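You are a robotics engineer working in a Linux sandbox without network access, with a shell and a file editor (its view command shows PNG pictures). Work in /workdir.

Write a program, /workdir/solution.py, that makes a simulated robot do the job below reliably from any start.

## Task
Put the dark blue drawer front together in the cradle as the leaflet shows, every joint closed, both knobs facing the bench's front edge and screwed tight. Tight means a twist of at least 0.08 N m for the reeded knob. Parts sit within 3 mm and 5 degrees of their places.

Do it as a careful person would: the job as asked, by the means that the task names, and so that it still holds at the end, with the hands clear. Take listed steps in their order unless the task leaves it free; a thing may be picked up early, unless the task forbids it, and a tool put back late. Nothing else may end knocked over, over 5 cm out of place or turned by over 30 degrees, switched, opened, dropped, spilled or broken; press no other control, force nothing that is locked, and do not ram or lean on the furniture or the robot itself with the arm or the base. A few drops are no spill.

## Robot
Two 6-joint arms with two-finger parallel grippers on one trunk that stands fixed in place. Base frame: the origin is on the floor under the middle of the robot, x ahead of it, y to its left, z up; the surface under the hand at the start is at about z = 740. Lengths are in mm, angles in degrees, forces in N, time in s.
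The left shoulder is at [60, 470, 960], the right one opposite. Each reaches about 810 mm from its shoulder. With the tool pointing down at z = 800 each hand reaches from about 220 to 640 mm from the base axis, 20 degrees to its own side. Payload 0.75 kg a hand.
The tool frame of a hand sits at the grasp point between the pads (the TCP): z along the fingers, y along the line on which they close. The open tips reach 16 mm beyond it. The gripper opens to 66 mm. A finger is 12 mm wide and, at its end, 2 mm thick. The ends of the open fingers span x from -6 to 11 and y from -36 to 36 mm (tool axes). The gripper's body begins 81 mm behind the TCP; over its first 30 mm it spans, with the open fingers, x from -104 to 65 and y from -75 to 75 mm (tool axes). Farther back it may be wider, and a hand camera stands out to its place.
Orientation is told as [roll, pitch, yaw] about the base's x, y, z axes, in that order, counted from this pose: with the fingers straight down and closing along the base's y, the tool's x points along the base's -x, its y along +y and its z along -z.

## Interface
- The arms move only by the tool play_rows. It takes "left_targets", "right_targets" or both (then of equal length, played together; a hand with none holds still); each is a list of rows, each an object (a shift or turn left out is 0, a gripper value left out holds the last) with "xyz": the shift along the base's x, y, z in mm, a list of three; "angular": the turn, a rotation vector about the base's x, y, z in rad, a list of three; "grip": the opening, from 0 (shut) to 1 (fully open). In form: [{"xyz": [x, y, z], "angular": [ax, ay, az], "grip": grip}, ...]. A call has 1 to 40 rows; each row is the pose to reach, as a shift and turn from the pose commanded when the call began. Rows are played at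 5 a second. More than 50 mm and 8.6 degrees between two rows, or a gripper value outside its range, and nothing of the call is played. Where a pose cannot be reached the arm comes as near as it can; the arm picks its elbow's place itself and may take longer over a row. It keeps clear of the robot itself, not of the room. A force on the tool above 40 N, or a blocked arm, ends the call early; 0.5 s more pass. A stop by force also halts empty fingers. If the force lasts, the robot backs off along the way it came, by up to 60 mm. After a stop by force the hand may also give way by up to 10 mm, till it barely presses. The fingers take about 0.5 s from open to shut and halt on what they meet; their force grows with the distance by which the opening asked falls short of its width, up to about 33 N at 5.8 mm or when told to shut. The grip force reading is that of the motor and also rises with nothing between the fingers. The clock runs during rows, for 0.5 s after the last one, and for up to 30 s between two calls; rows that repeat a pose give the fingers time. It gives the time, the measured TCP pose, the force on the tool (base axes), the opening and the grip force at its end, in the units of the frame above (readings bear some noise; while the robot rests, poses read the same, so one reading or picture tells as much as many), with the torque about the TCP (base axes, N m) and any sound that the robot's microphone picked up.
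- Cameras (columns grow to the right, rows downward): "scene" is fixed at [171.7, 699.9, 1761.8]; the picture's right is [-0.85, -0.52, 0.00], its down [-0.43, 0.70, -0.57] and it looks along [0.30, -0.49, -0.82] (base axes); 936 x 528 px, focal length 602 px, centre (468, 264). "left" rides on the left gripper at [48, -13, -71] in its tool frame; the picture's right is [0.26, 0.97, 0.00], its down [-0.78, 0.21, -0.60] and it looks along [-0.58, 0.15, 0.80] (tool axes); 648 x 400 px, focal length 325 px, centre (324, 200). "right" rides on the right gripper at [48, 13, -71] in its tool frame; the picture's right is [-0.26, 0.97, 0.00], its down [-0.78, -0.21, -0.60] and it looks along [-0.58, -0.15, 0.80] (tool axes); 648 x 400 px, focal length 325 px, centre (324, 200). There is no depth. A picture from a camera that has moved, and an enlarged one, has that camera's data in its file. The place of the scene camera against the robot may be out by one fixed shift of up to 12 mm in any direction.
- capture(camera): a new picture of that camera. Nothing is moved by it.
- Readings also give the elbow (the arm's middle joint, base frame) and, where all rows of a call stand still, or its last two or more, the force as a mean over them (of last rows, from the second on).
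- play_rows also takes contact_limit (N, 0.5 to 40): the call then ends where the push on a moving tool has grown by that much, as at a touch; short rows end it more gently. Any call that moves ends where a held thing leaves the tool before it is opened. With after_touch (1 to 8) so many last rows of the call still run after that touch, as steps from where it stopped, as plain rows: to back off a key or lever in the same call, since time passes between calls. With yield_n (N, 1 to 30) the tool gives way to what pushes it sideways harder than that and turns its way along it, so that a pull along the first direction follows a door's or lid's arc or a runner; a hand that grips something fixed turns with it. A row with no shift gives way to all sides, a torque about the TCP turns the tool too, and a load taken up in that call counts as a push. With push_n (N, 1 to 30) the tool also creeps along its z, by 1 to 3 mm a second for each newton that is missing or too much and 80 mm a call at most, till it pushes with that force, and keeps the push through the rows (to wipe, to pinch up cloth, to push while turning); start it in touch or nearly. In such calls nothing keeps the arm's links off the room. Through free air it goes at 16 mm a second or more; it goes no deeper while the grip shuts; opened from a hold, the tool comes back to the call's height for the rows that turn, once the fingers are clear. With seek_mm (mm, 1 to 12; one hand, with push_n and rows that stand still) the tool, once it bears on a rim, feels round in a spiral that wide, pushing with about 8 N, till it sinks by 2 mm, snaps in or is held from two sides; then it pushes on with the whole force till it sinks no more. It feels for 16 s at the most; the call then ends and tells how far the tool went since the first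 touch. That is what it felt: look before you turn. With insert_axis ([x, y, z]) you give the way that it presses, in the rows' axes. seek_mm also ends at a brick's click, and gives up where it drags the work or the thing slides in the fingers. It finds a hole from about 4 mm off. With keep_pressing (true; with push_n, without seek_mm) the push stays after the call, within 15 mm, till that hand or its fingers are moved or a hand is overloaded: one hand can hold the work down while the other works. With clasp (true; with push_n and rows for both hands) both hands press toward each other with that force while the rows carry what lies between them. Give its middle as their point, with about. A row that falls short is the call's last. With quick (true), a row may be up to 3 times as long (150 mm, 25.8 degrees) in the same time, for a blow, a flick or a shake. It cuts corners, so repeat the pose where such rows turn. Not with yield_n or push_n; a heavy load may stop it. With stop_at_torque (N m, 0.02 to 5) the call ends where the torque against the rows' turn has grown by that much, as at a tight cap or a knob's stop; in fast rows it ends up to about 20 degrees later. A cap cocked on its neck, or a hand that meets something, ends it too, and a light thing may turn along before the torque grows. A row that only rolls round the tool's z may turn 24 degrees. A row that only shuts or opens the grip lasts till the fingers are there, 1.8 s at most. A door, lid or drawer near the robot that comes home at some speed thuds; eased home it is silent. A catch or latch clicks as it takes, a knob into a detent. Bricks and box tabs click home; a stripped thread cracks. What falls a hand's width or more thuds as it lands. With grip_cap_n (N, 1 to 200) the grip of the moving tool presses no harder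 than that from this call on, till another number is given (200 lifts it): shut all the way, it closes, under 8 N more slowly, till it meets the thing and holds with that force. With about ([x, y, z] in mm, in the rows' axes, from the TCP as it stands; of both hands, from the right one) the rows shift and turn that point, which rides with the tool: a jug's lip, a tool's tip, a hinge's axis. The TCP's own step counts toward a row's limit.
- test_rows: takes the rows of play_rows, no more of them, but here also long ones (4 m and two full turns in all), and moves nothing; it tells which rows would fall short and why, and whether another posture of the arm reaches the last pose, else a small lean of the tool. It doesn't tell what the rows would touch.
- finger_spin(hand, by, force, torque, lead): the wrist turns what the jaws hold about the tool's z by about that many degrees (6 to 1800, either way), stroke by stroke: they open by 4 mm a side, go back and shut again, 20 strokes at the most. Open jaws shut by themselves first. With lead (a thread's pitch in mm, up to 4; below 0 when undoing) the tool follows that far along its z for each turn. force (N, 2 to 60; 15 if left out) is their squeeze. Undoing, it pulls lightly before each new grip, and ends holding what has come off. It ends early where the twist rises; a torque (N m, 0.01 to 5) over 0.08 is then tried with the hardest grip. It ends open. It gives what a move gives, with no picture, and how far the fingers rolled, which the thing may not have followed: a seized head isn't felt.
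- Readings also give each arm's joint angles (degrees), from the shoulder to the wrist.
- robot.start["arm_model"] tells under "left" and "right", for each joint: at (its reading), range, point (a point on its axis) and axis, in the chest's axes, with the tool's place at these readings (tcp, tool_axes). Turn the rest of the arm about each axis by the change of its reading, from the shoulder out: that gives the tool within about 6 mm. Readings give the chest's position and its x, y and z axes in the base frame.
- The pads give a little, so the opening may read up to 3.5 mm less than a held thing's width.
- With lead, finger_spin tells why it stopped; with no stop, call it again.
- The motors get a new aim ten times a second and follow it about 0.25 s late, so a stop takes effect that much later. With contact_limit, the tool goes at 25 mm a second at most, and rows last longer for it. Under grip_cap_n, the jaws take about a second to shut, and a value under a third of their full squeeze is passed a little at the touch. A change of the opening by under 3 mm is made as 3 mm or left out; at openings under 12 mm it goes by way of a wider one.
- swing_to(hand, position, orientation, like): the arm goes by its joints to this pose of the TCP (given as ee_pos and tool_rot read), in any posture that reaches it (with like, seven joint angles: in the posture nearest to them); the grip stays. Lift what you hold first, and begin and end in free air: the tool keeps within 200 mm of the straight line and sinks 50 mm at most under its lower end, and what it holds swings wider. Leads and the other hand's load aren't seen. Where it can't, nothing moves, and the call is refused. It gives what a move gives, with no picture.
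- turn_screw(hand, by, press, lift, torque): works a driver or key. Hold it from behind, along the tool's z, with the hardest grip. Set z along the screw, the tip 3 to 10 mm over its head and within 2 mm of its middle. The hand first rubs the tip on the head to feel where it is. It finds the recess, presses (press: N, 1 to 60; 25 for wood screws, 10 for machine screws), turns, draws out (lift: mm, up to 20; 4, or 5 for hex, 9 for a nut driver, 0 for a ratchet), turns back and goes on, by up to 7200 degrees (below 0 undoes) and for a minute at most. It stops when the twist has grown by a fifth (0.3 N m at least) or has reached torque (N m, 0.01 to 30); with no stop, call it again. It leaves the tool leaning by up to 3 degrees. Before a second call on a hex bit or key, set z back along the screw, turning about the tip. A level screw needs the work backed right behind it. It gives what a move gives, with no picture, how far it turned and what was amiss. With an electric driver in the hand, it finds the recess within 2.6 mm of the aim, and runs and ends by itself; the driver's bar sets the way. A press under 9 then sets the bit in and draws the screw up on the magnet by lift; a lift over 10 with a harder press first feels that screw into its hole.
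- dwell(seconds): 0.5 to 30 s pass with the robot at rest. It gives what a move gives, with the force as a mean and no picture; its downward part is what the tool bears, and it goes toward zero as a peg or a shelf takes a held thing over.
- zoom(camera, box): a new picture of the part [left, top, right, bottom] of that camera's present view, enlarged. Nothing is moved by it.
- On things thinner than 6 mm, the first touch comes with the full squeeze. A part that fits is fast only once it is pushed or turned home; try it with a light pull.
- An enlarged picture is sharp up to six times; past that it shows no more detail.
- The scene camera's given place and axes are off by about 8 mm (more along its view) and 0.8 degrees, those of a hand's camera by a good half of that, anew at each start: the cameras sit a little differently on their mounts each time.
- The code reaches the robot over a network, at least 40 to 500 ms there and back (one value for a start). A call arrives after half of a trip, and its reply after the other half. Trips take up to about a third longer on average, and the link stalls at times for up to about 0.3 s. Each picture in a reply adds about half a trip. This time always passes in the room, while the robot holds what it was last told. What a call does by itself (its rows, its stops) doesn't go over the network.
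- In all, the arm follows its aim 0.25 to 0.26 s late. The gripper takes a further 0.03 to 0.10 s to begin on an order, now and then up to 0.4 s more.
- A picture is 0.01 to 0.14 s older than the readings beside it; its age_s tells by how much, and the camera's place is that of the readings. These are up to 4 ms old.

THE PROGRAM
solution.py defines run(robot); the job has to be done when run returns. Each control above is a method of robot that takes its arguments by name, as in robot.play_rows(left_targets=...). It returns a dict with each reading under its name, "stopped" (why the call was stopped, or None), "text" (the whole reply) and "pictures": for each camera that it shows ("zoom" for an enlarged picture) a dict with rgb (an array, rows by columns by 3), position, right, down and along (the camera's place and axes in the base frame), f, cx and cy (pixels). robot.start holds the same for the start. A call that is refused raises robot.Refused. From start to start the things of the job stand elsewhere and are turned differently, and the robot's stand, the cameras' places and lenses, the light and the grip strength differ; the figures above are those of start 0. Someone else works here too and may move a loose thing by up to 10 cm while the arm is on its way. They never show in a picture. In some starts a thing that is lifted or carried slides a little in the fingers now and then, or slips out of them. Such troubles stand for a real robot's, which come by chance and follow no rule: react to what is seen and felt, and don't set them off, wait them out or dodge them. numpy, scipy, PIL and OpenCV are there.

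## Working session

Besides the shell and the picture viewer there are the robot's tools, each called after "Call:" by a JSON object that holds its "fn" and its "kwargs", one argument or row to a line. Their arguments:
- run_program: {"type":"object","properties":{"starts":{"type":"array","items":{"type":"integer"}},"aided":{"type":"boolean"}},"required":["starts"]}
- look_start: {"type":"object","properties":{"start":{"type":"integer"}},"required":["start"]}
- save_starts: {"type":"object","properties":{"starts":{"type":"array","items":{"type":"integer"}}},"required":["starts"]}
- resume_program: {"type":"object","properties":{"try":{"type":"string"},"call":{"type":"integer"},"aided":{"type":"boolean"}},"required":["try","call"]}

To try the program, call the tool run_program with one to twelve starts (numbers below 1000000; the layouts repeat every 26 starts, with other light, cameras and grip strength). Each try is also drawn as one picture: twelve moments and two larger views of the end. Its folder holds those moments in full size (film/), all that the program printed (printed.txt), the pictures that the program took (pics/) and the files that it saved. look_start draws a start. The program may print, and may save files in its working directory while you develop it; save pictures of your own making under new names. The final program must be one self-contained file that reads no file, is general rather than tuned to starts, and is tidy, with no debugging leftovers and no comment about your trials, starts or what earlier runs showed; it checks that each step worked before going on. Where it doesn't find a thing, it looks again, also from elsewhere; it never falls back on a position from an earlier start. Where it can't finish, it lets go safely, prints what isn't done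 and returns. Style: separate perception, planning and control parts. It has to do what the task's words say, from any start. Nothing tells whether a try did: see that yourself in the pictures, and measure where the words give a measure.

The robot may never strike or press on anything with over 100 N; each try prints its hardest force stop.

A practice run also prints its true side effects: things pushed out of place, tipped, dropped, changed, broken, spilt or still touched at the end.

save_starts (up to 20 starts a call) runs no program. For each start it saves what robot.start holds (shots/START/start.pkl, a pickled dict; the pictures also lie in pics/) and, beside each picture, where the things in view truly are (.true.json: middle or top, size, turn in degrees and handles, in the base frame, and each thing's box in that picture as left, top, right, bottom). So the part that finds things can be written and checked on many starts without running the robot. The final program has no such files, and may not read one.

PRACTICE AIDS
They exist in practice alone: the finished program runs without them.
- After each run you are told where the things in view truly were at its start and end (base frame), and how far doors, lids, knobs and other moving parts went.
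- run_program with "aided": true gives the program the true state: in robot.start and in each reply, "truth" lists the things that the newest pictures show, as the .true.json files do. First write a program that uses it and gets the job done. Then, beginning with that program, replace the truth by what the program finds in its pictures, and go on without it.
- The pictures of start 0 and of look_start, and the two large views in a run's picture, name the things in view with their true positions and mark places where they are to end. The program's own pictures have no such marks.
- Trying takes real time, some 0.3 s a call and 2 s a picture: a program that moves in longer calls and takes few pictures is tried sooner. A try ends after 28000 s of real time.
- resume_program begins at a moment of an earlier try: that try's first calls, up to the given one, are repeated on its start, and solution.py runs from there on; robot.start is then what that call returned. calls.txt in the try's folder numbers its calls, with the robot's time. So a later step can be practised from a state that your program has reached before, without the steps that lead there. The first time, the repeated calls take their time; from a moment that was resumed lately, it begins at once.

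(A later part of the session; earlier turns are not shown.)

View /tmp/a.png

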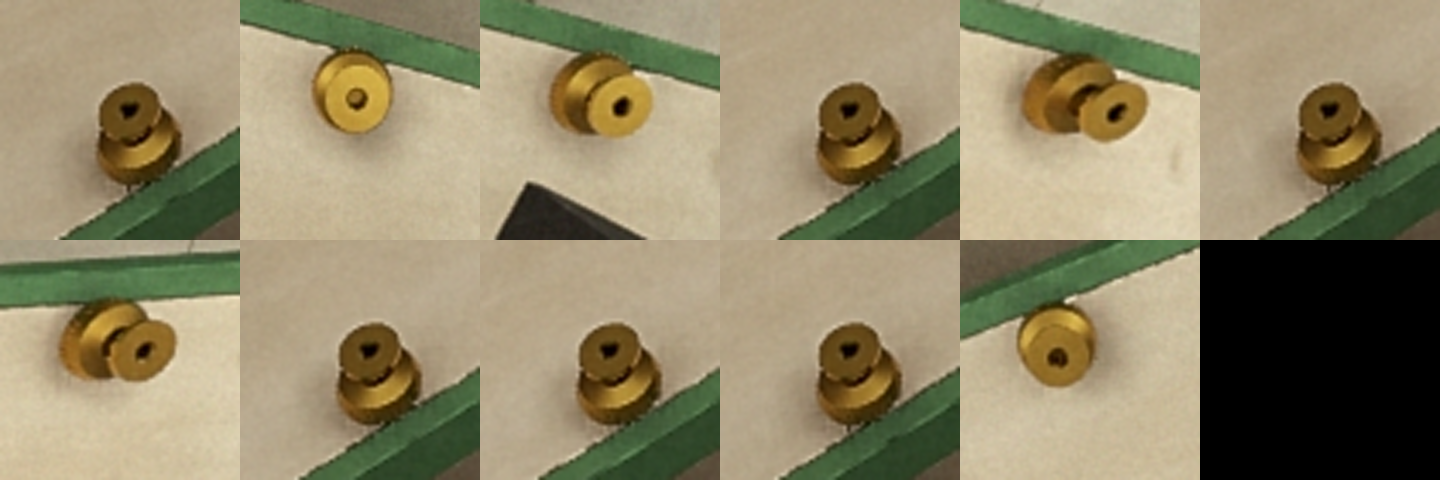

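```bash
cd /workdir; wc -l dev/*.py; cat dev/a_geom.py dev/b_parts.py
```

```text
   266 dev/a_geom.py
   126 dev/b_parts.py
   180 dev/c_edges.py
   299 dev/d_belief.py
   146 dev/e_search.py
   417 dev/f_scene.py
   580 dev/g_plan.py
   147 dev/h_drive.py
   239 dev/i_hands.py
   379 dev/j_skills.py
   189 dev/k_job.py
   174 dev/y_debug.py
     8 dev/z_run.py
  3150 total
"""Puts a frame-and-panel drawer front together in its cradle and screws both knobs on.

The file has five parts: geometry, the models of things and robot, perception, planning and
control. Lengths are in mm and angles in radians; a pose is a 4 x 4 matrix.
"""
import os

os.environ.setdefault("OPENBLAS_NUM_THREADS", "1")

import functools
import itertools

import cv2
import numpy as np
from scipy.spatial import ConvexHull
from scipy.spatial.distance import cdist

cv2.setNumThreads(1)

# ======================================================================================
# Geometry
# ======================================================================================

DEG = np.pi / 180
EX, EY, EZ = np.eye(3)


def unit(v):
    v = np.asarray(v, float)
    return v / np.linalg.norm(v, axis=-1, keepdims=True)


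def cross(a, b):
    a, b = np.asarray(a), np.asarray(b)
    i, j = [1, 2, 0], [2, 0, 1]
    return a[..., i] * b[..., j] - a[..., j] * b[..., i]


def rot_x(a):
    c, s = np.cos(a), np.sin(a)
    return np.array([[1, 0, 0], [0, c, -s], [0, s, c]])


def rot_y(a):
    c, s = np.cos(a), np.sin(a)
    return np.array([[c, 0, s], [0, 1, 0], [-s, 0, c]])


def rot_z(a):
    c, s = np.cos(a), np.sin(a)
    return np.array([[c, -s, 0], [s, c, 0], [0, 0, 1]])


def rotation(vector):
    return cv2.Rodrigues(np.array(vector, float))[0]


def rotation_vector(R):
    if np.trace(R) < -0.9:
        return cv2.Rodrigues(np.array(R))[0].ravel()
    v = np.array([R[2, 1] - R[1, 2], R[0, 2] - R[2, 0], R[1, 0] - R[0, 1]]) / 2
    sine = np.linalg.norm(v)
    return v if sine < 1e-9 else v * np.arctan2(sine, (np.trace(R) - 1) / 2) / sine


def pose(R=None, p=(0, 0, 0)):
    T = np.eye(4)
    if R is not None:
        T[:3, :3] = R
    T[:3, 3] = p
    return T


def inverse(T):
    return pose(T[:3, :3].T, -T[:3, :3].T @ T[:3, 3])


def apply(T, points):
    return np.asarray(points) @ T[:3, :3].T + T[:3, 3]


def shifted(T, by):
    """The pose T, shifted along the axes that it is given in."""
    return pose(T[:3, :3], T[:3, 3] + by)


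def axes_from(z, y):
    """The rotation with this z axis whose y axis is nearest to y."""
    z = unit(z)
    x = unit(cross(y, z))
    return np.array([x, cross(z, x), z]).T


def gap(A, B):
    """The distance and the angle between two poses."""
    cosine = (np.trace(A[:3, :3].T @ B[:3, :3]) - 1) / 2
    return np.linalg.norm(A[:3, 3] - B[:3, 3]), np.arccos(np.clip(cosine, -1, 1))


def blend(A, B, t):
    turn = rotation(t * rotation_vector(B[:3, :3] @ A[:3, :3].T))
    return pose(turn @ A[:3, :3], A[:3, 3] + t * (B[:3, 3] - A[:3, 3]))


def best_fit(points, targets, weights):
    """The rigid move that brings some points nearest to their targets."""
    a, b = (np.average(p, 0, weights) for p in (points, targets))
    U, _, V = np.linalg.svd(((targets - b).T * weights) @ (points - a))
    R = U @ np.diag([1, 1, np.linalg.det(U @ V)]) @ V
    return pose(R, b - R @ a)


def twists(T):
    """Columns: the twists (turn, shift of the origin) of turning about and shifting along T's axes."""
    R, p = T[:3, :3], T[:3, 3]
    J = np.zeros((6, 6))
    J[:3, :3] = J[3:, 3:] = R
    J[3:, :3] = cross(p, R.T).T
    return J


class Solid:
    """A convex body: the hull of some points, with the material that it shows."""

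    def __init__(self, points, material, creases=()):
        self.points, self.material = np.asarray(points, float), material
        hull = ConvexHull(self.points)
        _, first, face = np.unique(np.round(hull.equations, 5) + 0.0, axis=0, return_index=True,
                                   return_inverse=True)
        face = face.ravel()
        self.planes = hull.equations[first]
        self.edges = np.array([(*np.delete(corners, k), face[t], face[other])
                               for t, corners in enumerate(hull.simplices)
                               for k, other in enumerate(hull.neighbors[t]) if face[t] < face[other]])
        self.creases = creases
        self.centre = (self.points.min(0) + self.points.max(0)) / 2
        self.radius = np.linalg.norm(self.points - self.centre, axis=1).max()


def box(size, centre=(0, 0, 0), material=None, bevel=0.0):
    """A box with bevelled edges; its creases run along the middles of the bevels."""
    half, centre = np.array(size) / 2, np.array(centre, float)
    signs = np.array(list(itertools.product((-1, 1), repeat=3)))
    if not bevel:
        return Solid(signs * half + centre, material)
    points = np.vstack([signs * (half - bevel * (1 - axis)) for axis in np.eye(3)]) + centre
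    creases = []
    for (a, b, c), s, t in itertools.product(((EX, EY, EZ), (EY, EZ, EX), (EZ, EX, EY)), (-1, 1), (-1, 1)):
        middle = centre + (s * b + t * c) * (half - bevel / 2)
        reach = a * (half - bevel)
        creases.append((middle - reach, middle + reach, s * b, t * c))
    return Solid(points, material, creases)


def turned(profile, material, sides=24, rims=()):
    """A body of revolution from (radius, height) pairs, with its top toward -x; the pairs numbered in rims are creases."""
    def ring(radius, height, phase):
        a = (np.arange(sides) + phase) * 2 * np.pi / sides
        return np.c_[np.full(sides, -height), radius * np.cos(a), radius * np.sin(a)]

    slopes = unit(np.diff([*profile, (0, profile[-1][1])], axis=0))
    creases = [crease for k in rims for crease in zip(ring(*profile[k], 0), ring(*profile[k], 1),
                                                      *(ring(up, -out, 0.5) for out, up in slopes[k - 1:k + 1]))]
    return Solid(np.vstack([ring(*pair, 0) for pair in profile]), material, creases)


class Shape:
    """Solids that move together. The first `sharp` of them are exact enough to be measured by."""

    def __init__(self, solids, sharp=None):
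        self.solids = solids
        self.points = np.vstack([s.points for s in solids])
        rows = []
        for k, s in enumerate(solids[:sharp]):
            for i, j, a, b in s.edges:
                rows.append(np.r_[s.points[i], s.points[j], s.planes[a, :3], s.planes[b, :3], k, 0])
            rows += [np.r_[np.concatenate(crease), k, 1] for crease in s.creases]
        rows = np.array(rows).reshape(-1, 14)
        self.starts, self.ends, self.normal_a, self.normal_b = np.split(rows[:, :12], 4, axis=1)
        self.owner, self.is_crease = rows[:, 12].astype(int), rows[:, 13] > 0
        self.glossy = solids[0].material == PAINT


# ======================================================================================
# Models: the robot
# ======================================================================================

SIDE = {"left": -1, "right": 1}
UPPER_ARM, ELBOW_OFFSET, FOREARM, HAND_LENGTH = 305.85, 11.23 * DEG, 300.0, 199.7
JOINT_LOW = np.array([-175, -104, 2, -175, -105, -175]) * DEG
JOINT_HIGH = np.array([175, 70, 178, 175, 126, 175]) * DEG
TOOL_DOWN = np.diag([-1.0, 1.0, -1.0])
FULL_OPENING, HARDEST_GRIP = 66.0, 200


def other(hand):
    return "left" if hand == "right" else "right"


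def shoulder(hand):
    return np.array([60.0, -470.0 * SIDE[hand], 960.0])


class Posture:
    """An arm at the joint angles q: its elbow, wrist, tool pose and joint axes."""

    def __init__(self, hand, q):
        s = SIDE[hand]
        heading = rot_z(s * q[0])
        upper = heading @ rot_y(q[1] + ELBOW_OFFSET)
        fore = heading @ rot_y(q[1] + q[2])
        rolled = fore @ rot_z(s * q[3])
        tool = rolled @ rot_y(q[4]) @ rot_z(s * q[5])
        self.hand, self.q, self.shoulder = hand, q, shoulder(hand)
        self.elbow = self.shoulder + UPPER_ARM * upper[:, 2]
        self.wrist = self.elbow + FOREARM * fore[:, 2]
        self.tool = pose(tool, self.wrist + HAND_LENGTH * tool[:, 2])
        self.upper_frame, self.fore_frame = pose(upper, self.shoulder), pose(rolled, self.elbow)
        self.axes = np.array([s * EZ, heading[:, 1], heading[:, 1], s * fore[:, 2], rolled[:, 1], s * tool[:, 2]])
        self.pivots = np.array([self.shoulder, self.shoulder, self.elbow, self.wrist, self.wrist, self.wrist])

    def twists(self):
        return np.hstack([self.axes, cross(self.pivots, self.axes)]).T

    def weight_torques(self, load=0.0, load_at=(0, 0, 0)):
        """What the arm's weight and a load (kg, at a point in tool axes) ask of each joint, in N m."""
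        masses = ((0.8, (self.shoulder + self.elbow) / 2, 2),
                  (0.75, 0.45 * self.elbow + 0.55 * self.wrist, 3),
                  (0.75, apply(self.tool, (-8, 0, -120)), 6),
                  (load, apply(self.tool, load_at), 6))
        torques = np.zeros(6)
        for mass, centre, joints in masses:
            torques[:joints] -= 9.81e-3 * mass * cross(self.axes, centre - self.pivots)[:joints, 2]
        return torques


def joint_angles(hand, tool):
    """The joint angles for a tool pose, elbow up and wrist unflipped; None if it is too far."""
    s = SIDE[hand]
    w = tool[:3, 3] - HAND_LENGTH * tool[:3, 2] - shoulder(hand)
    d = np.sqrt(w @ w)
    if not 60 < d < UPPER_ARM + FOREARM - 0.01:
        return None
    heading = np.arctan2(w[1], w[0])
    lift = (np.arctan2(np.hypot(w[0], w[1]), w[2]) - ELBOW_OFFSET
            - np.arccos((UPPER_ARM ** 2 + d * d - FOREARM ** 2) / (2 * UPPER_ARM * d)))
    bend = np.arccos((d * d - UPPER_ARM ** 2 - FOREARM ** 2) / (2 * UPPER_ARM * FOREARM)) + ELBOW_OFFSET
    M = (rot_z(heading) @ rot_y(lift + bend)).T @ tool[:3, :3]
    return np.array([s * heading, lift, bend, s * np.arctan2(M[1, 2], M[0, 2]),
                     np.arccos(min(1.0, max(-1.0, M[2, 2]))), s * np.arctan2(M[2, 1], -M[2, 0])])


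def tool_reading(reply, hand):
    roll, pitch, yaw = np.array(reply[hand + "_tool_rot"]) * DEG
    return pose(rot_z(yaw) @ rot_y(pitch) @ rot_x(roll) @ TOOL_DOWN, reply[hand + "_ee_pos"])


def camera_reading(picture):
    return pose(axes_from(picture["along"], picture["down"]), picture["position"])


def nominal_mount(hand):
    """Where the hand's camera should sit in tool axes."""
    s = SIDE[hand]
    return pose(axes_from((-0.5761, -0.1529 * s, 0.803), (-0.7761, -0.206 * s, -0.596)), (47.8, 13.0 * s, -71.0))


# ======================================================================================
# Models: what things look like
# ======================================================================================

PAINT, WOOD, PLY, BENCH, BRASS, STEEL, ROBOT, GREEN, UNKNOWN = range(9)


def contrast_table():
    """Weights of the relative change in brightness, warmth and green on passing from one material to another."""
    table = np.zeros((9, 9, 3))
    pairs = {(PAINT, BENCH): (0.37, 0.58, 0.1), (PAINT, PLY): (0.38, 0.71, 0.14), (PAINT, WOOD): (0.2, 1.0, 0.22),
             (PAINT, BRASS): (0.06, 0.72, 0.64), (PAINT, STEEL): (0.36, 1.23, 0.35), (PAINT, GREEN): (0.33, 0.46, 0.81),
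             (PAINT, ROBOT): (0.16, 2.07, 0.37), (PAINT, UNKNOWN): (0.27, 0.84, 0.42),
             (WOOD, BENCH): (-0.08, -1.82, -1.1), (WOOD, PLY): (0.13, -2.09, 0.36), (PLY, BENCH): (-0.67, -3.47, -2.05),
             (BRASS, BENCH): (-0.04, -0.97, 0), (BRASS, PLY): (0, -1.0, 0), (STEEL, PLY): (0.4, 1.0, 0),
             (ROBOT, BENCH): (0.5, 0, 0), (ROBOT, PLY): (0.5, 0.1, 0), (ROBOT, WOOD): (0.41, 1.23, 0.27),
             (ROBOT, BRASS): (-0.04, 1.59, -1.22), (ROBOT, UNKNOWN): (0.5, 0, 0)}
    for (a, b), weights in pairs.items():
        table[a, b], table[b, a] = weights, -np.array(weights)
    return table


CONTRAST = contrast_table()


# ======================================================================================
# Models: the parts. Their axes are those of the finished front: x to its back, y to the left, z up.
# ======================================================================================

BENCH_Z, BENCH_FRONT = 740.0, 270.0
PLATE, CHEEKS, RAIL_HEIGHT, UPRIGHT_HEIGHT, TENON, GROOVE = 12.0, 34.0, 45.0, 100.0, 20.0, 10.0
STILE_Y, PANEL_Y, STUD, THREAD, PITCH, KNOB_WIDTH = 157.5, 78.75, 12.0, 5.0, 0.8, 30.0
HALF_TURN_X, HALF_TURN_Y, HALF_TURN_Z = (pose(np.diag(2 * axis - 1)) for axis in np.eye(3))
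FACE_UP, FACE_DOWN = rot_y(np.pi / 2), rot_y(-np.pi / 2)


class Kind:
    """A kind of thing: its shape, its mass in kg, the turns that leave it the same and the attitudes it can rest in."""

    def __init__(self, name, solids, mass=0.0, symmetries=(), rests=(FACE_UP,)):
        self.name, self.shape, self.mass, self.rests = name, Shape(solids), mass, rests
        self.symmetries = [np.eye(4), *symmetries]
        self.blocks = [(s.centre, np.ptp(s.points, axis=0) / 2) for s in solids]
        self.probes = np.vstack([surface_points(*block) for block in self.blocks])


def surface_points(centre, half, spacing=24):
    """Points all over a box."""
    ticks = [np.linspace(-h, h, int(2 * h / spacing) + 2) for h in half]
    grid = np.array(list(itertools.product(*ticks)))
    return centre + grid[(np.abs(grid) >= half - 1e-9).any(1)]


def upright(name, low, high, symmetries):
    """A stile or muntin whose tenons reach from y = low to high. A stile's groove is on its +y side."""
    tenons = [box((7.8, high - low, TENON + 4), (0, (low + high) / 2, s * 58), WOOD, 1.2) for s in (-1, 1)]
    body = box((20, 45, UPRIGHT_HEIGHT), material=PAINT, bevel=1.2)
    return Kind(name, [body] + tenons, 0.055, symmetries, (FACE_UP, FACE_DOWN))


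def cradle_solids():
    solids = [box((80, 410, PLATE), (0, 0, PLATE / 2), PLY, 1.8)]
    for s in (-1, 1):
        solids.append(box((60.5, 19.6, 26), (0, s * 190.4, 21), WOOD, 1.8))
        solids += [box((20, 70, 26), (t * 20.5, s * 125, 21), WOOD, 1.8) for t in (-1, 1)]
    return solids


RAIL = Kind("rail", [box((20, 360, RAIL_HEIGHT), material=PAINT, bevel=1.2)], 0.17, [HALF_TURN_Z],
            (FACE_UP, FACE_DOWN, np.eye(3), rot_x(np.pi)))
STILE = upright("stile", -15.5, 12.5, [HALF_TURN_Y])
MUNTIN = upright("muntin", -12.5, 12.5, [HALF_TURN_X, HALF_TURN_Y, HALF_TURN_Z])
PANEL = Kind("panel", [box((8, 130, 118), material=PAINT, bevel=1.1), turned([(2.5, 4), (2.5, 4 + STUD)], STEEL, 12)],
             0.075, [HALF_TURN_X])
KNOB = Kind("knob", [turned([(6.5, 14.5), (13.5, 16), (15.3, 19), (15.3, 24.8), (12.2, 28.9)], BRASS, rims=(3, 4)),
                     turned([(11, 0), (11, 3), (6.5, 5)], BRASS), turned([(6.5, 5), (6.5, 14.5)], BRASS)],
            0.04, [pose(rot_x(turn * DEG)) for turn in range(30, 360, 30)])
CRADLE = Kind("cradle", cradle_solids())
BENCH_TOP = Shape([box((700, 1900, 30), (BENCH_FRONT + 365, 0, BENCH_Z - 15), BENCH),
                   box((15, 1900, 30), (BENCH_FRONT + 7.5, 0, BENCH_Z - 15), GREEN)], 0)


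# ======================================================================================
# Models: the robot's body
# ======================================================================================


def finger_shape(side):
    """A finger in tool axes, shut. Only its blade is exact."""
    def section(back, thickness):
        return [(x, side * y, 16 - back) for x in (-1.5 - 0.35 * back, 8.5 + 0.211 * back)
                for y in (0.095 * back, thickness)]

    blade = section(0, 1.26) + section(44.1, 19.43) + section(64, 25.36)
    bulge = [(16.8 + 10.65 * np.cos(a), side * y, -50.1 + 10.65 * np.sin(a))
             for a in np.arange(-90, 60, 20) * DEG for y in (6.3 - np.sin(a), 25.1)]
    bulge += [(x, side * y, -35.7) for x in (0, 19) for y in (4.9, 22.1)] + [(0, side * 25.1, -60.8)]
    return Shape([Solid(blade, ROBOT), Solid(bulge, ROBOT), box((40, 35, 28), (0, side * 24.5, -67), ROBOT)], 1)


def finger_probes(side):
    """Points on the outline of a finger."""
    return np.array([(x, side * y, 16 - back) for back in (0, 8, 18, 30, 44, 58, 70)
                     for x in (-1.5 - 0.37 * back, 3.5, 8.5 + (0.22 if back < 50 else 0.3) * back)
                     for y in (0.095 * back, min(2 + 0.41 * back, 30))])


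def hand_spheres(hand):
    """Rows of centre (tool axes) and radius that cover a hand behind its fingers."""
    y = 13 * SIDE[hand]
    return np.array([(0, k * 27, -88, 24) for k in range(-2, 3)]
                    + [(0, 0, z, 42) for z in (-125, -155, -185)]
                    + [(-84, 0, -110, 29), (-52, 0, -120, 24), (54, y, -79, 15), (34, y, -88, 11)], float)


FINGERS = {side: finger_shape(side) for side in (-1, 1)}
FINGER_PROBES = {side: finger_probes(side) for side in (-1, 1)}
HAND_SPHERES = {hand: hand_spheres(hand) for hand in SIDE}
HAND_BODY = Shape([box((46, 156, 30), (0, 0, -93), ROBOT), box((76, 96, 140), (0, 0, -165), ROBOT),
                   box((84, 52, 62), (-72, 0, -113), ROBOT), box((46, 50, 18), (44, 0, -89), ROBOT)], 0)
FOREARM_BODY = Shape([box((90, 104, 400), (0, 0, 130), ROBOT)], 0)
UPPER_ARM_BODY = Shape([box((110, 100, 400), (-30, 0, 140), ROBOT)], 0)
PLATFORM = (np.array([-80, 0, 415.0]), np.array([255, 700, 415.0]))
ROBOT_BASE = Shape([box(2 * PLATFORM[1], PLATFORM[0], ROBOT)]
                   + [box((170, 170, 180), shoulder(hand) - 50 * EZ, ROBOT) for hand in SIDE], 0)
```

```bash
cd /workdir; cat dev/g_plan.py | head -420
```

```text
# ======================================================================================
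# Planning: keeping clear of things
# ======================================================================================

USUAL_LOW = np.array([-160, -95, 30, -163, 18, -165]) * DEG
USUAL_HIGH = np.array([160, 62, 165, 163, 108, 165]) * DEG
AT_WORK, IN_TRANSIT = np.array([7.0, 0.4, -1.0, 0.0]), np.array([25.0, 18.0, 15.0, 55.0])
RANDOM = np.random.default_rng(0)


def strain(q):
    """A cost that grows from 0 to 1 for each joint that nears an end of its usual range."""
    return (np.clip(1 - np.minimum(q - USUAL_LOW, USUAL_HIGH - q) / (22 * DEG), 0, 1) ** 2).sum()


def block_distances(points, blocks):
    """The distance of each point from the nearest of some blocks (axes, centres and half sizes)."""
    axes, centres, halves = blocks
    beyond = np.abs((points - centres[:, None]) @ axes) - halves[:, None]
    outside = np.maximum(beyond, 0)
    return (np.sqrt(np.einsum("bpk,bpk->bp", outside, outside)) + np.minimum(beyond.max(2), 0)).min(0)


def stacked(placed):
    """The blocks of some (pose, blocks) pairs as three arrays."""
    rows = [(T[:3, :3], apply(T, centre), half) for T, blocks in placed for centre, half in blocks]
    return [np.array(column) for column in zip(*rows)]


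class Arm:
    """An arm at true joint angles q, with its opening and the kind of thing that it holds at `hold`."""

    LINKS = np.array([(1 - t, t, 0) for t in (0.4, 0.6, 0.8, 1)] + [(0, 1 - t, t) for t in (0.17, 0.33, 0.5, 0.67, 0.83)])
    LINK_RADIUS = 48.0

    def __init__(self, hand, q, shift, opening, kind=None, hold=None):
        self.hand, self.q, self.shift, self.opening, self.kind, self.hold = hand, q, shift, opening, kind, hold
        self.posture = Posture(hand, q)
        self.tool = shifted(self.posture.tool, shift)

    def at(self, q):
        return Arm(self.hand, q, self.shift, self.opening, self.kind, self.hold)

    def reaching(self, tool, slack=0.0):
        """The arm with its tool at this pose, or None if that is out of its usual range."""
        q = joint_angles(self.hand, shifted(tool, -self.shift))
        if q is None or (q < USUAL_LOW - slack).any() or (q > USUAL_HIGH + slack).any():
            return None
        return self.at(q)

    def holding(self, opening, kind=None, hold=None):
        return Arm(self.hand, self.q, self.shift, opening, kind, hold)

    def balls(self):
        """Centres and radii that cover the links, the hand, the fingers and the load, and where these start."""
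        joints = np.array([self.posture.shoulder, self.posture.elbow, self.posture.wrist]) + self.shift
        spheres = HAND_SPHERES[self.hand]
        local = [spheres[:, :3]] + [probes + side * self.opening / 2 * EY for side, probes in FINGER_PROBES.items()]
        centres = np.vstack([self.LINKS @ joints, apply(self.tool, np.vstack(local))])
        starts = [0, len(self.LINKS) + len(spheres), len(centres)]
        centres = np.vstack([centres, apply(self.tool @ self.hold, self.kind.probes) if self.kind else [1e4 * EZ]])
        radii = np.zeros(len(centres))
        radii[:starts[1]] = np.r_[np.full(len(self.LINKS), self.LINK_RADIUS), spheres[:, 3]]
        return centres, radii, starts

    def from_itself(self):
        """How far the hand's outer parts and the load are from the arm's own links."""
        centres, radii, starts = self.balls
        links, outer = len(self.LINKS), np.r_[starts[1] - 4:starts[1], starts[2]:len(centres)]
        return (cdist(centres[outer], centres[:links - 1]).min(1) - radii[outer]).min() - self.LINK_RADIUS

    def from_arm(self, arm):
        """The distance of each of this arm's balls from another arm and its load."""
        centres, radii, starts = arm.balls
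        distances = (cdist(self.balls[0], centres[:starts[2]]) - np.maximum(radii[:starts[2]], 4)).min(1)
        distances[:self.balls[2][1]] -= 6
        if arm.kind:
            distances = np.minimum(distances, block_distances(self.balls[0], stacked([(arm.tool @ arm.hold, arm.kind.blocks)])))
        return distances


class Workspace:
    """What the arms must keep clear of: the bench, the things, each other and whatever stands behind the things."""

    YS = np.arange(-1000.0, 1001, 20)
    FIXED = [PLATFORM, (np.array([BENCH_FRONT + 500, 0, BENCH_Z - 50]), np.array([500, 1500, 50]))]
    LEVERS = np.array([750, 750, 550, 330, 350, 200])

    def __init__(self, things, arms, back, middle):
        """things maps each thing that isn't held to its pose; back is the x of the free space's end for each y."""
        self.things, self.arms, self.back, self.middle = things, arms, back, middle
        self.blocks = stacked([(np.eye(4), self.FIXED)] + [(T, thing.kind.blocks) for thing, T in things.items()])

    def with_thing(self, thing, T=None):
        """The same with a thing put elsewhere, or taken away."""
        things = {t: P for t, P in {**self.things, thing: T}.items() if P is not None}
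        return Workspace(things, self.arms, self.back, self.middle)

    def with_arms(self, *arms):
        return Workspace(self.things, arms, self.back, self.middle)

    def clearance(self, arm):
        """The free distance round an arm's body, its fingers and its load, and how far over the bench the load is."""
        centres, radii, starts = arm.balls
        x, y, z = centres.T
        free = np.minimum(block_distances(centres, self.blocks), 760 - np.abs(y - self.middle))
        free = np.minimum(free, np.maximum(0.9 * (np.interp(y, self.YS, self.back) - x) + 0.45 * (z - BENCH_Z), z - 1030))
        for near in self.arms:
            if near.hand != arm.hand:
                free = np.minimum(free, arm.from_arm(near))
        clear = np.minimum.reduceat(free - radii, starts)
        clear[0] = min(clear[0], arm.from_itself() + 10)
        return np.r_[clear, x[starts[2]:].mean() - BENCH_FRONT if arm.kind else np.inf]

    def along(self, arm, tools, need, slack=0.0):
        """The arm at each of some tool poses and its least clearance; None if one is out of reach or too tight."""
        arms = []
        for tool in tools:
            arms.append(arm.reaching(tool, slack))
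            if arms[-1] is None or np.abs(arms[-1].q - arms[0].q).max() > 2:
                return None
        least = np.full(4, np.inf)
        for step in arms:
            least = np.minimum(least, self.clearance(step))
            if (least < need).any():
                return None
        return arms, least

    def stroke(self, arm):
        """The angles of the last joint between which the hand can roll freely, in the clockwise order."""
        ends, need = [], min(18, self.clearance(arm)[0] - 1)
        for step in np.array([-1, 1]) * SIDE[arm.hand] * 6 * DEG:
            q = arm.q
            while abs(q[5] + step) < 168 * DEG and self.clearance(arm.at(q + step * np.eye(6)[5]))[0] > need:
                q = q + step * np.eye(6)[5]
            ends.append(q[5])
        return ends

    def _share_free(self, arm, start, end, need):
        """The share of a straight move of the joints that is free."""
        length, done, safe = np.abs(end - start) @ self.LEVERS + 1e-6, 0.0, 0.0
        while True:
            spare = (self.clearance(arm.at(start + done * (end - start))) - need).min()
            if spare < 0:
                return safe
            if done == 1:
                return 1.0
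            safe, done = done, min(1.0, done + max(1.5 * spare, 20) / length)

    def route(self, arm, goal):
        """Joint angles that lead the arm to the goal by free straight moves, or None."""
        need = np.minimum(IN_TRANSIT, np.minimum(self.clearance(arm), self.clearance(arm.at(goal))) - 2)
        if self._share_free(arm, arm.q, goal, need) == 1:
            return [goal]
        trees = [[[arm.q]], [[goal]]]
        for count in range(600):
            width = min(0.15 + count / 150, 1) * np.array([0.6, 0.6, 0.6, 1.2, 0.7, 1.5])
            target = arm.q + RANDOM.random() * (goal - arm.q) + width * (RANDOM.normal(size=6) - (0, 0.6, 0.3, 0, 0, 0))
            target, paths = np.clip(target, USUAL_LOW, USUAL_HIGH), {}
            for k in (count % 2, 1 - count % 2):
                path = min(trees[k], key=lambda nodes: np.abs(nodes[-1] - target) @ self.LEVERS)
                share = self._share_free(arm, path[-1], target, need)
                if share < 1:
                    share *= 0.8
                target = path[-1] + share * (target - path[-1])
                paths[k] = path + [target]
                if share > 0.05:
                    trees[k].append(paths[k])
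            if share == 1:
                return self._shortened(arm, paths[0] + paths[1][-2::-1], need)[1:]
        return None

    def _shortened(self, arm, path, need):
        for _ in range(4):
            k = 1
            while k < len(path) - 1:
                before, after = path[k - 1], path[k + 1]
                eased = (path[k] + (before + after) / 2) / 2
                if self._share_free(arm, before, after, need) == 1:
                    del path[k]
                    continue
                if self._share_free(arm, before, eased, need) == self._share_free(arm, eased, after, need) == 1:
                    path[k] = eased
                k += 1
        return path


# ======================================================================================
# Planning: grasps
# ======================================================================================


class Grasp:
    """A way to hold a part: the tool's pose in the part's axes, the way in, the part's width there and a cost."""

    def __init__(self, tool, into, width, cost, planned=True):
        self.tool, self.hold, self.into, self.width, self.cost = tool, inverse(tool), into, width, cost
        self.opening, self.planned = min(width + 18, FULL_OPENING), planned

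    @property
    def swivels(self):
        """Whether this is a hold on a panel's stud, round which the panel turns easily."""
        return self.width < 6

    def measured(self, hold):
        """The same grasp with the part where it truly sits in the hand."""
        return Grasp(inverse(hold), self.into, self.width, self.cost, False)

    def turned(self, turn):
        """The grasp that a turn of the part's axes makes of this one."""
        return Grasp(turn @ self.tool, turn[:3, :3] @ self.into, self.width, self.cost, self.planned)

    def approach(self, T):
        """The tool's poses on a part at T, and on the way out from there; a level way out soon bends up."""
        way = -T[:3, :3] @ unit(self.into + self.tool[:3, 2])
        level = abs(way[2]) < 0.15 and self.width < 45
        return [shifted(T @ self.tool, by) for by in (0, 20 * way, 22 * way + 45 * EZ if level else 48 * way)]


def pinches(centre, into, closing, room, width, leans, cost=0.0, off_axis=3.5):
    """Grasps on a spot, with fingertips that go `room` beyond it, leaning about the line on which they close."""
    grasps = []
    for flip, lean in itertools.product((-1, 1), {sign * lean * DEG for lean in leans for sign in (-1, 1)}):
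        R = rotation(lean * closing) @ axes_from(into, flip * closing)
        beyond = min((room - 5 * abs(np.sin(lean))) / np.cos(lean), 14)
        grasps.append(Grasp(pose(R, centre - R @ (off_axis, 0, 16 - beyond)), into, width, cost + 0.8 * lean ** 2))
    return grasps


def rail_grasps():
    grasps = []
    for s, y in itertools.product((-1, 1), (0, -28, 28)):
        grasps += pinches(np.array([0, y, s * 9]), -s * EZ, EX, 13, 20, (0, 15, 30, 45), abs(y) / 50)
        grasps += pinches(y * EY, -s * EX, EZ, 7.5, 45, (0, 20, 35), abs(y) / 50)
    return grasps


def upright_grasps():
    grasps = []
    for s in (-1, 1):
        for z in (0, -18, 18):
            grasps += pinches(z * EZ, -s * EX, EY, 7.5, 45, (0, 15, 27, 40), abs(z) / 100)
        grasps += pinches(s * 30 * EZ, -s * EZ, EX, 12, 20, (0, 20, 40, 55, 70))
    return grasps


def panel_grasps():
    grasps = []
    for turn in np.arange(0, 180, 22.5) * DEG:
        grasps += pinches(-11.4 * EX, EX, rot_x(turn) @ EY, 6.4, 5, (0, 15, 28, 40))
    for s in (-1, 1):
        grasps += pinches(s * 43 * EZ, -s * EZ, EX, 12, 8, (0, 20, 35, 50))
    return grasps


def knob_grasps():
    return [grasp for turn in np.arange(0, 180, 30) * DEG
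            for grasp in pinches(-22 * EX, EX, rot_x(turn) @ EY, 9, KNOB_WIDTH, (0, 20, 35), off_axis=0)]


GRASPS = {"rail": rail_grasps(), "upright": upright_grasps(), "panel": panel_grasps(), "knob": knob_grasps()}
KNOB_GRIP = 28.5
STEADYING_GRASPS = [grasp for y in range(-160, 161, 40)
                    for grasp in pinches(np.array([0, y, -9]), EZ, EX, 13, 20, (0, 20, 35, 45, 55))]
SCREWING_GRASPS = [Grasp(pose(axes_from(EX, rot_x(turn * DEG) @ EY), -KNOB_GRIP * EX), EX, KNOB_WIDTH, 0)
                   for turn in range(0, 360, 30)]


# ======================================================================================
# Planning: how a part gets to its place
# ======================================================================================


class Slot:
    """A place of the finished front: a pose on another slot's part, reached by going along `way`.

    On its way the part goes into something at each of its entries: a distance from home, with the direction
    in which the fit is close there. The parts in the slots `guides` lead it, a push takes it as far as `stop`,
    and a knob is then started on its thread by way of `rolls`.
    """

    def __init__(self, title, kind, base, offset, entries, guides=(), way=-EZ, stop=0.0):
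        self.title, self.kind, self.base, self.offset, self.way = title, kind, base, offset, way
        self.entries, self.depth, self.guides, self.stop = entries, max(entries, default=0), guides, stop
        self.thing, self.fast, self.rolls = None, False, [roll * DEG for roll in (30, 60, 90) if kind is KNOB]
        self.family = "upright" if kind in (STILE, MUNTIN) else kind.name

    def nominal(self, cradle):
        """The part's pose in the finished front, for a cradle at this pose."""
        return self.base.nominal(cradle) @ self.offset if self.base else cradle

    def leading_points(self):
        """The points of the part that enter first."""
        ahead = self.kind.probes @ (self.way @ self.offset[:3, :3])
        return self.kind.probes[ahead > ahead.max() - 1]

    def raised(self, lift):
        """The part's pose on its base when it is still so far from home."""
        return shifted(self.offset, -lift * self.way)

    def staging(self):
        """The part's pose on its base at the end of its way through free air."""
        return shifted(self.raised(self.depth + 12), (25 + 25 * self.way[0]) * EZ)

    def socket(self, poses):
        """The pose that the base would have if the guides, whose poses are given by thing, stood on it exactly."""
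        if not self.guides:
            return poses(self.base.thing)
        points = np.array([(0, y, z) for z in (-60, 60) for y in (-12, 12)])
        return best_fit(np.vstack([apply(slot.offset, points) for slot in self.guides]),
                        np.vstack([apply(poses(slot.thing), points) for slot in self.guides]),
                        np.tile([0.1, 0.1, 1, 1], len(self.guides)))

    def nudges(self, entry):
        """The shifts with which to try an entry, one after the other."""
        close = self.entries[entry]
        return [a * close + b * cross(self.way, close)
                for a, b in ((0, 0), (0, 0), (0, 0), (1.6, 0), (-1.6, 0), (0, 1.6), (0, -1.6), (3, 0), (-3, 0))]


def assembly():
    """The leaflet's steps, each a list of slots; the first slot is the cradle itself."""
    height, mortise = (RAIL_HEIGHT + UPRIGHT_HEIGHT) / 2, {TENON: EX, TENON - GROOVE: EY}
    cradle = Slot("cradle", CRADLE, None, None, {})
    rail = Slot("bottom rail", RAIL, cradle, pose(None, (PLATE + RAIL_HEIGHT / 2) * EZ), {22: EX})
    stiles = [Slot(hand + " stile", STILE, rail, pose(rot_z(np.pi * (s < 0)), (0, -s * STILE_Y, height)), mortise)
              for hand, s in SIDE.items()]
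    muntin = Slot("muntin", MUNTIN, rail, pose(None, height * EZ), mortise)
    panels = [Slot(hand + " panel", PANEL, rail, pose(None, (0, -s * PANEL_Y, height)), {129: EY, 109: EX}, [stile, muntin])
              for (hand, s), stile in zip(SIDE.items(), stiles)]
    top = Slot("top rail", RAIL, rail, shifted(HALF_TURN_X, 2 * height * EZ), mortise, stiles + [muntin])
    knobs = [Slot(hand + " knob", KNOB, panel, pose(None, -4 * EX), {STUD: EZ}, way=EX, stop=THREAD - 1)
             for hand, panel in zip(SIDE, panels)]
    return [[cradle], [rail], stiles, [muntin], panels, [top], knobs]


class Option:
    """A way to do something with one hand, and what it costs."""

    def __init__(self, cost, arm, grasp, **details):
        self.cost, self.arm, self.grasp = cost, arm, grasp
        self.__dict__.update(details)


def cheapest(options):
    return min((option for option in options if option), key=lambda option: option.cost, default=None)


def effort(arms, clear):
    """The cost of some postures and of their least clearance."""
    return max(strain(arm.q) for arm in arms) + 1.5 * np.exp(-(clear[0] - AT_WORK[0]) / 12)


class Planner:
    """Chooses hands, grasps and meeting places for one part that is to go into one slot."""

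    def __init__(self, space, thing, slot=None, avoid=()):
        self.space, self.arms = space.with_arms(*avoid).with_thing(thing), {arm.hand: arm for arm in space.arms}
        self.thing, self.slot, self.grasps = thing, slot, GRASPS[thing.family]

    def reach(self, hand, grasp, T, slack=0.0):
        """Going in to the part at T with open fingers, or out again. Fingers that have held it are clear of it."""
        arm, tools = self.arms[hand].holding(grasp.opening), grasp.approach(T)
        if not arm.reaching(tools[0], slack):
            return None
        going = (self.space.with_thing(self.thing, T) if grasp.planned else self.space).along(arm, tools, AT_WORK, slack)
        return going and Option(grasp.cost + effort(*going), going[0][-1], grasp, pose=T, at=going[0][0])

    def pick(self, hand, grasp, T, slack=0.0):
        """Taking the part from where it rests at T."""
        option = self.reach(hand, grasp, T, slack)
        lifting = option and self.space.along(option.at.holding(grasp.width, self.thing.kind, grasp.hold),
                                              [shifted(T @ grasp.tool, 45 * EZ)], AT_WORK, slack)
        if not lifting:
            return None
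        option.cost += max(strain(lifting[0][0].q) - strain(option.at.q), 0)
        return option

    def put(self, hand, grasp, slack=0.0):
        """The best way to bring the part home in this grasp; `turn` is the symmetry that it uses."""
        slot, options = self.slot, []
        if slot.kind is KNOB and grasp.tool[0, 2] < np.cos(28 * DEG):
            return None
        arm, base = self.arms[hand].holding(grasp.width, slot.kind, grasp.hold), self.space.things[slot.base.thing]
        poses = [slot.offset, slot.staging(), slot.raised(slot.depth / 2), slot.raised(slot.depth + 12)]
        poses += [slot.offset @ pose(rot_x(roll)) for roll in slot.rolls]
        for turn in slot.kind.symmetries:
            going = self.space.along(arm, [base @ T @ turn @ grasp.tool for T in poses], AT_WORK - (0, 0, np.inf, 0), slack)
            leaving = going and self.reach(hand, grasp, base @ poses[-1 if slot.kind is KNOB else 0] @ turn, slack)
            if leaving:
                options.append(Option(max(effort(*going), leaving.cost - grasp.cost), going[0][1], grasp, turn=turn))
        return cheapest(options)

    def puts(self):
        options = [self.put(hand, grasp) for hand in SIDE for grasp in self.grasps] if self.slot else []
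        return {(option.arm.hand, option.grasp): option for option in options if option}

    def picks(self, T):
        options = [self.pick(hand, grasp, T) for hand in SIDE for grasp in self.grasps]
        return sorted(filter(None, options), key=lambda option: option.cost)

    def direct(self, picks):
        """The best of some picks after which the same hand can put the part home."""
        return cheapest(Option(pick.cost + self.puts[key].cost, pick.arm, pick.grasp, pose=pick.pose)
                        for pick in picks if (key := (pick.arm.hand, pick.grasp)) in self.puts)

    def best_pick(self, T):
        """The pick that leads home best: directly, through the other hand, or else by way of the bench."""
        picks = self.picks(T)
        options = [self.direct(picks)]
        if not options[0] or options[0].cost > 2:
            for hand in SIDE:
                for pick in [pick for pick in picks if pick.arm.hand == hand][:8]:
                    meeting = self.handover(hand, pick.grasp, 150)
                    if meeting:
                        options.append(Option(1.5 + pick.cost + meeting.cost, pick.arm, pick.grasp, pose=T))
```

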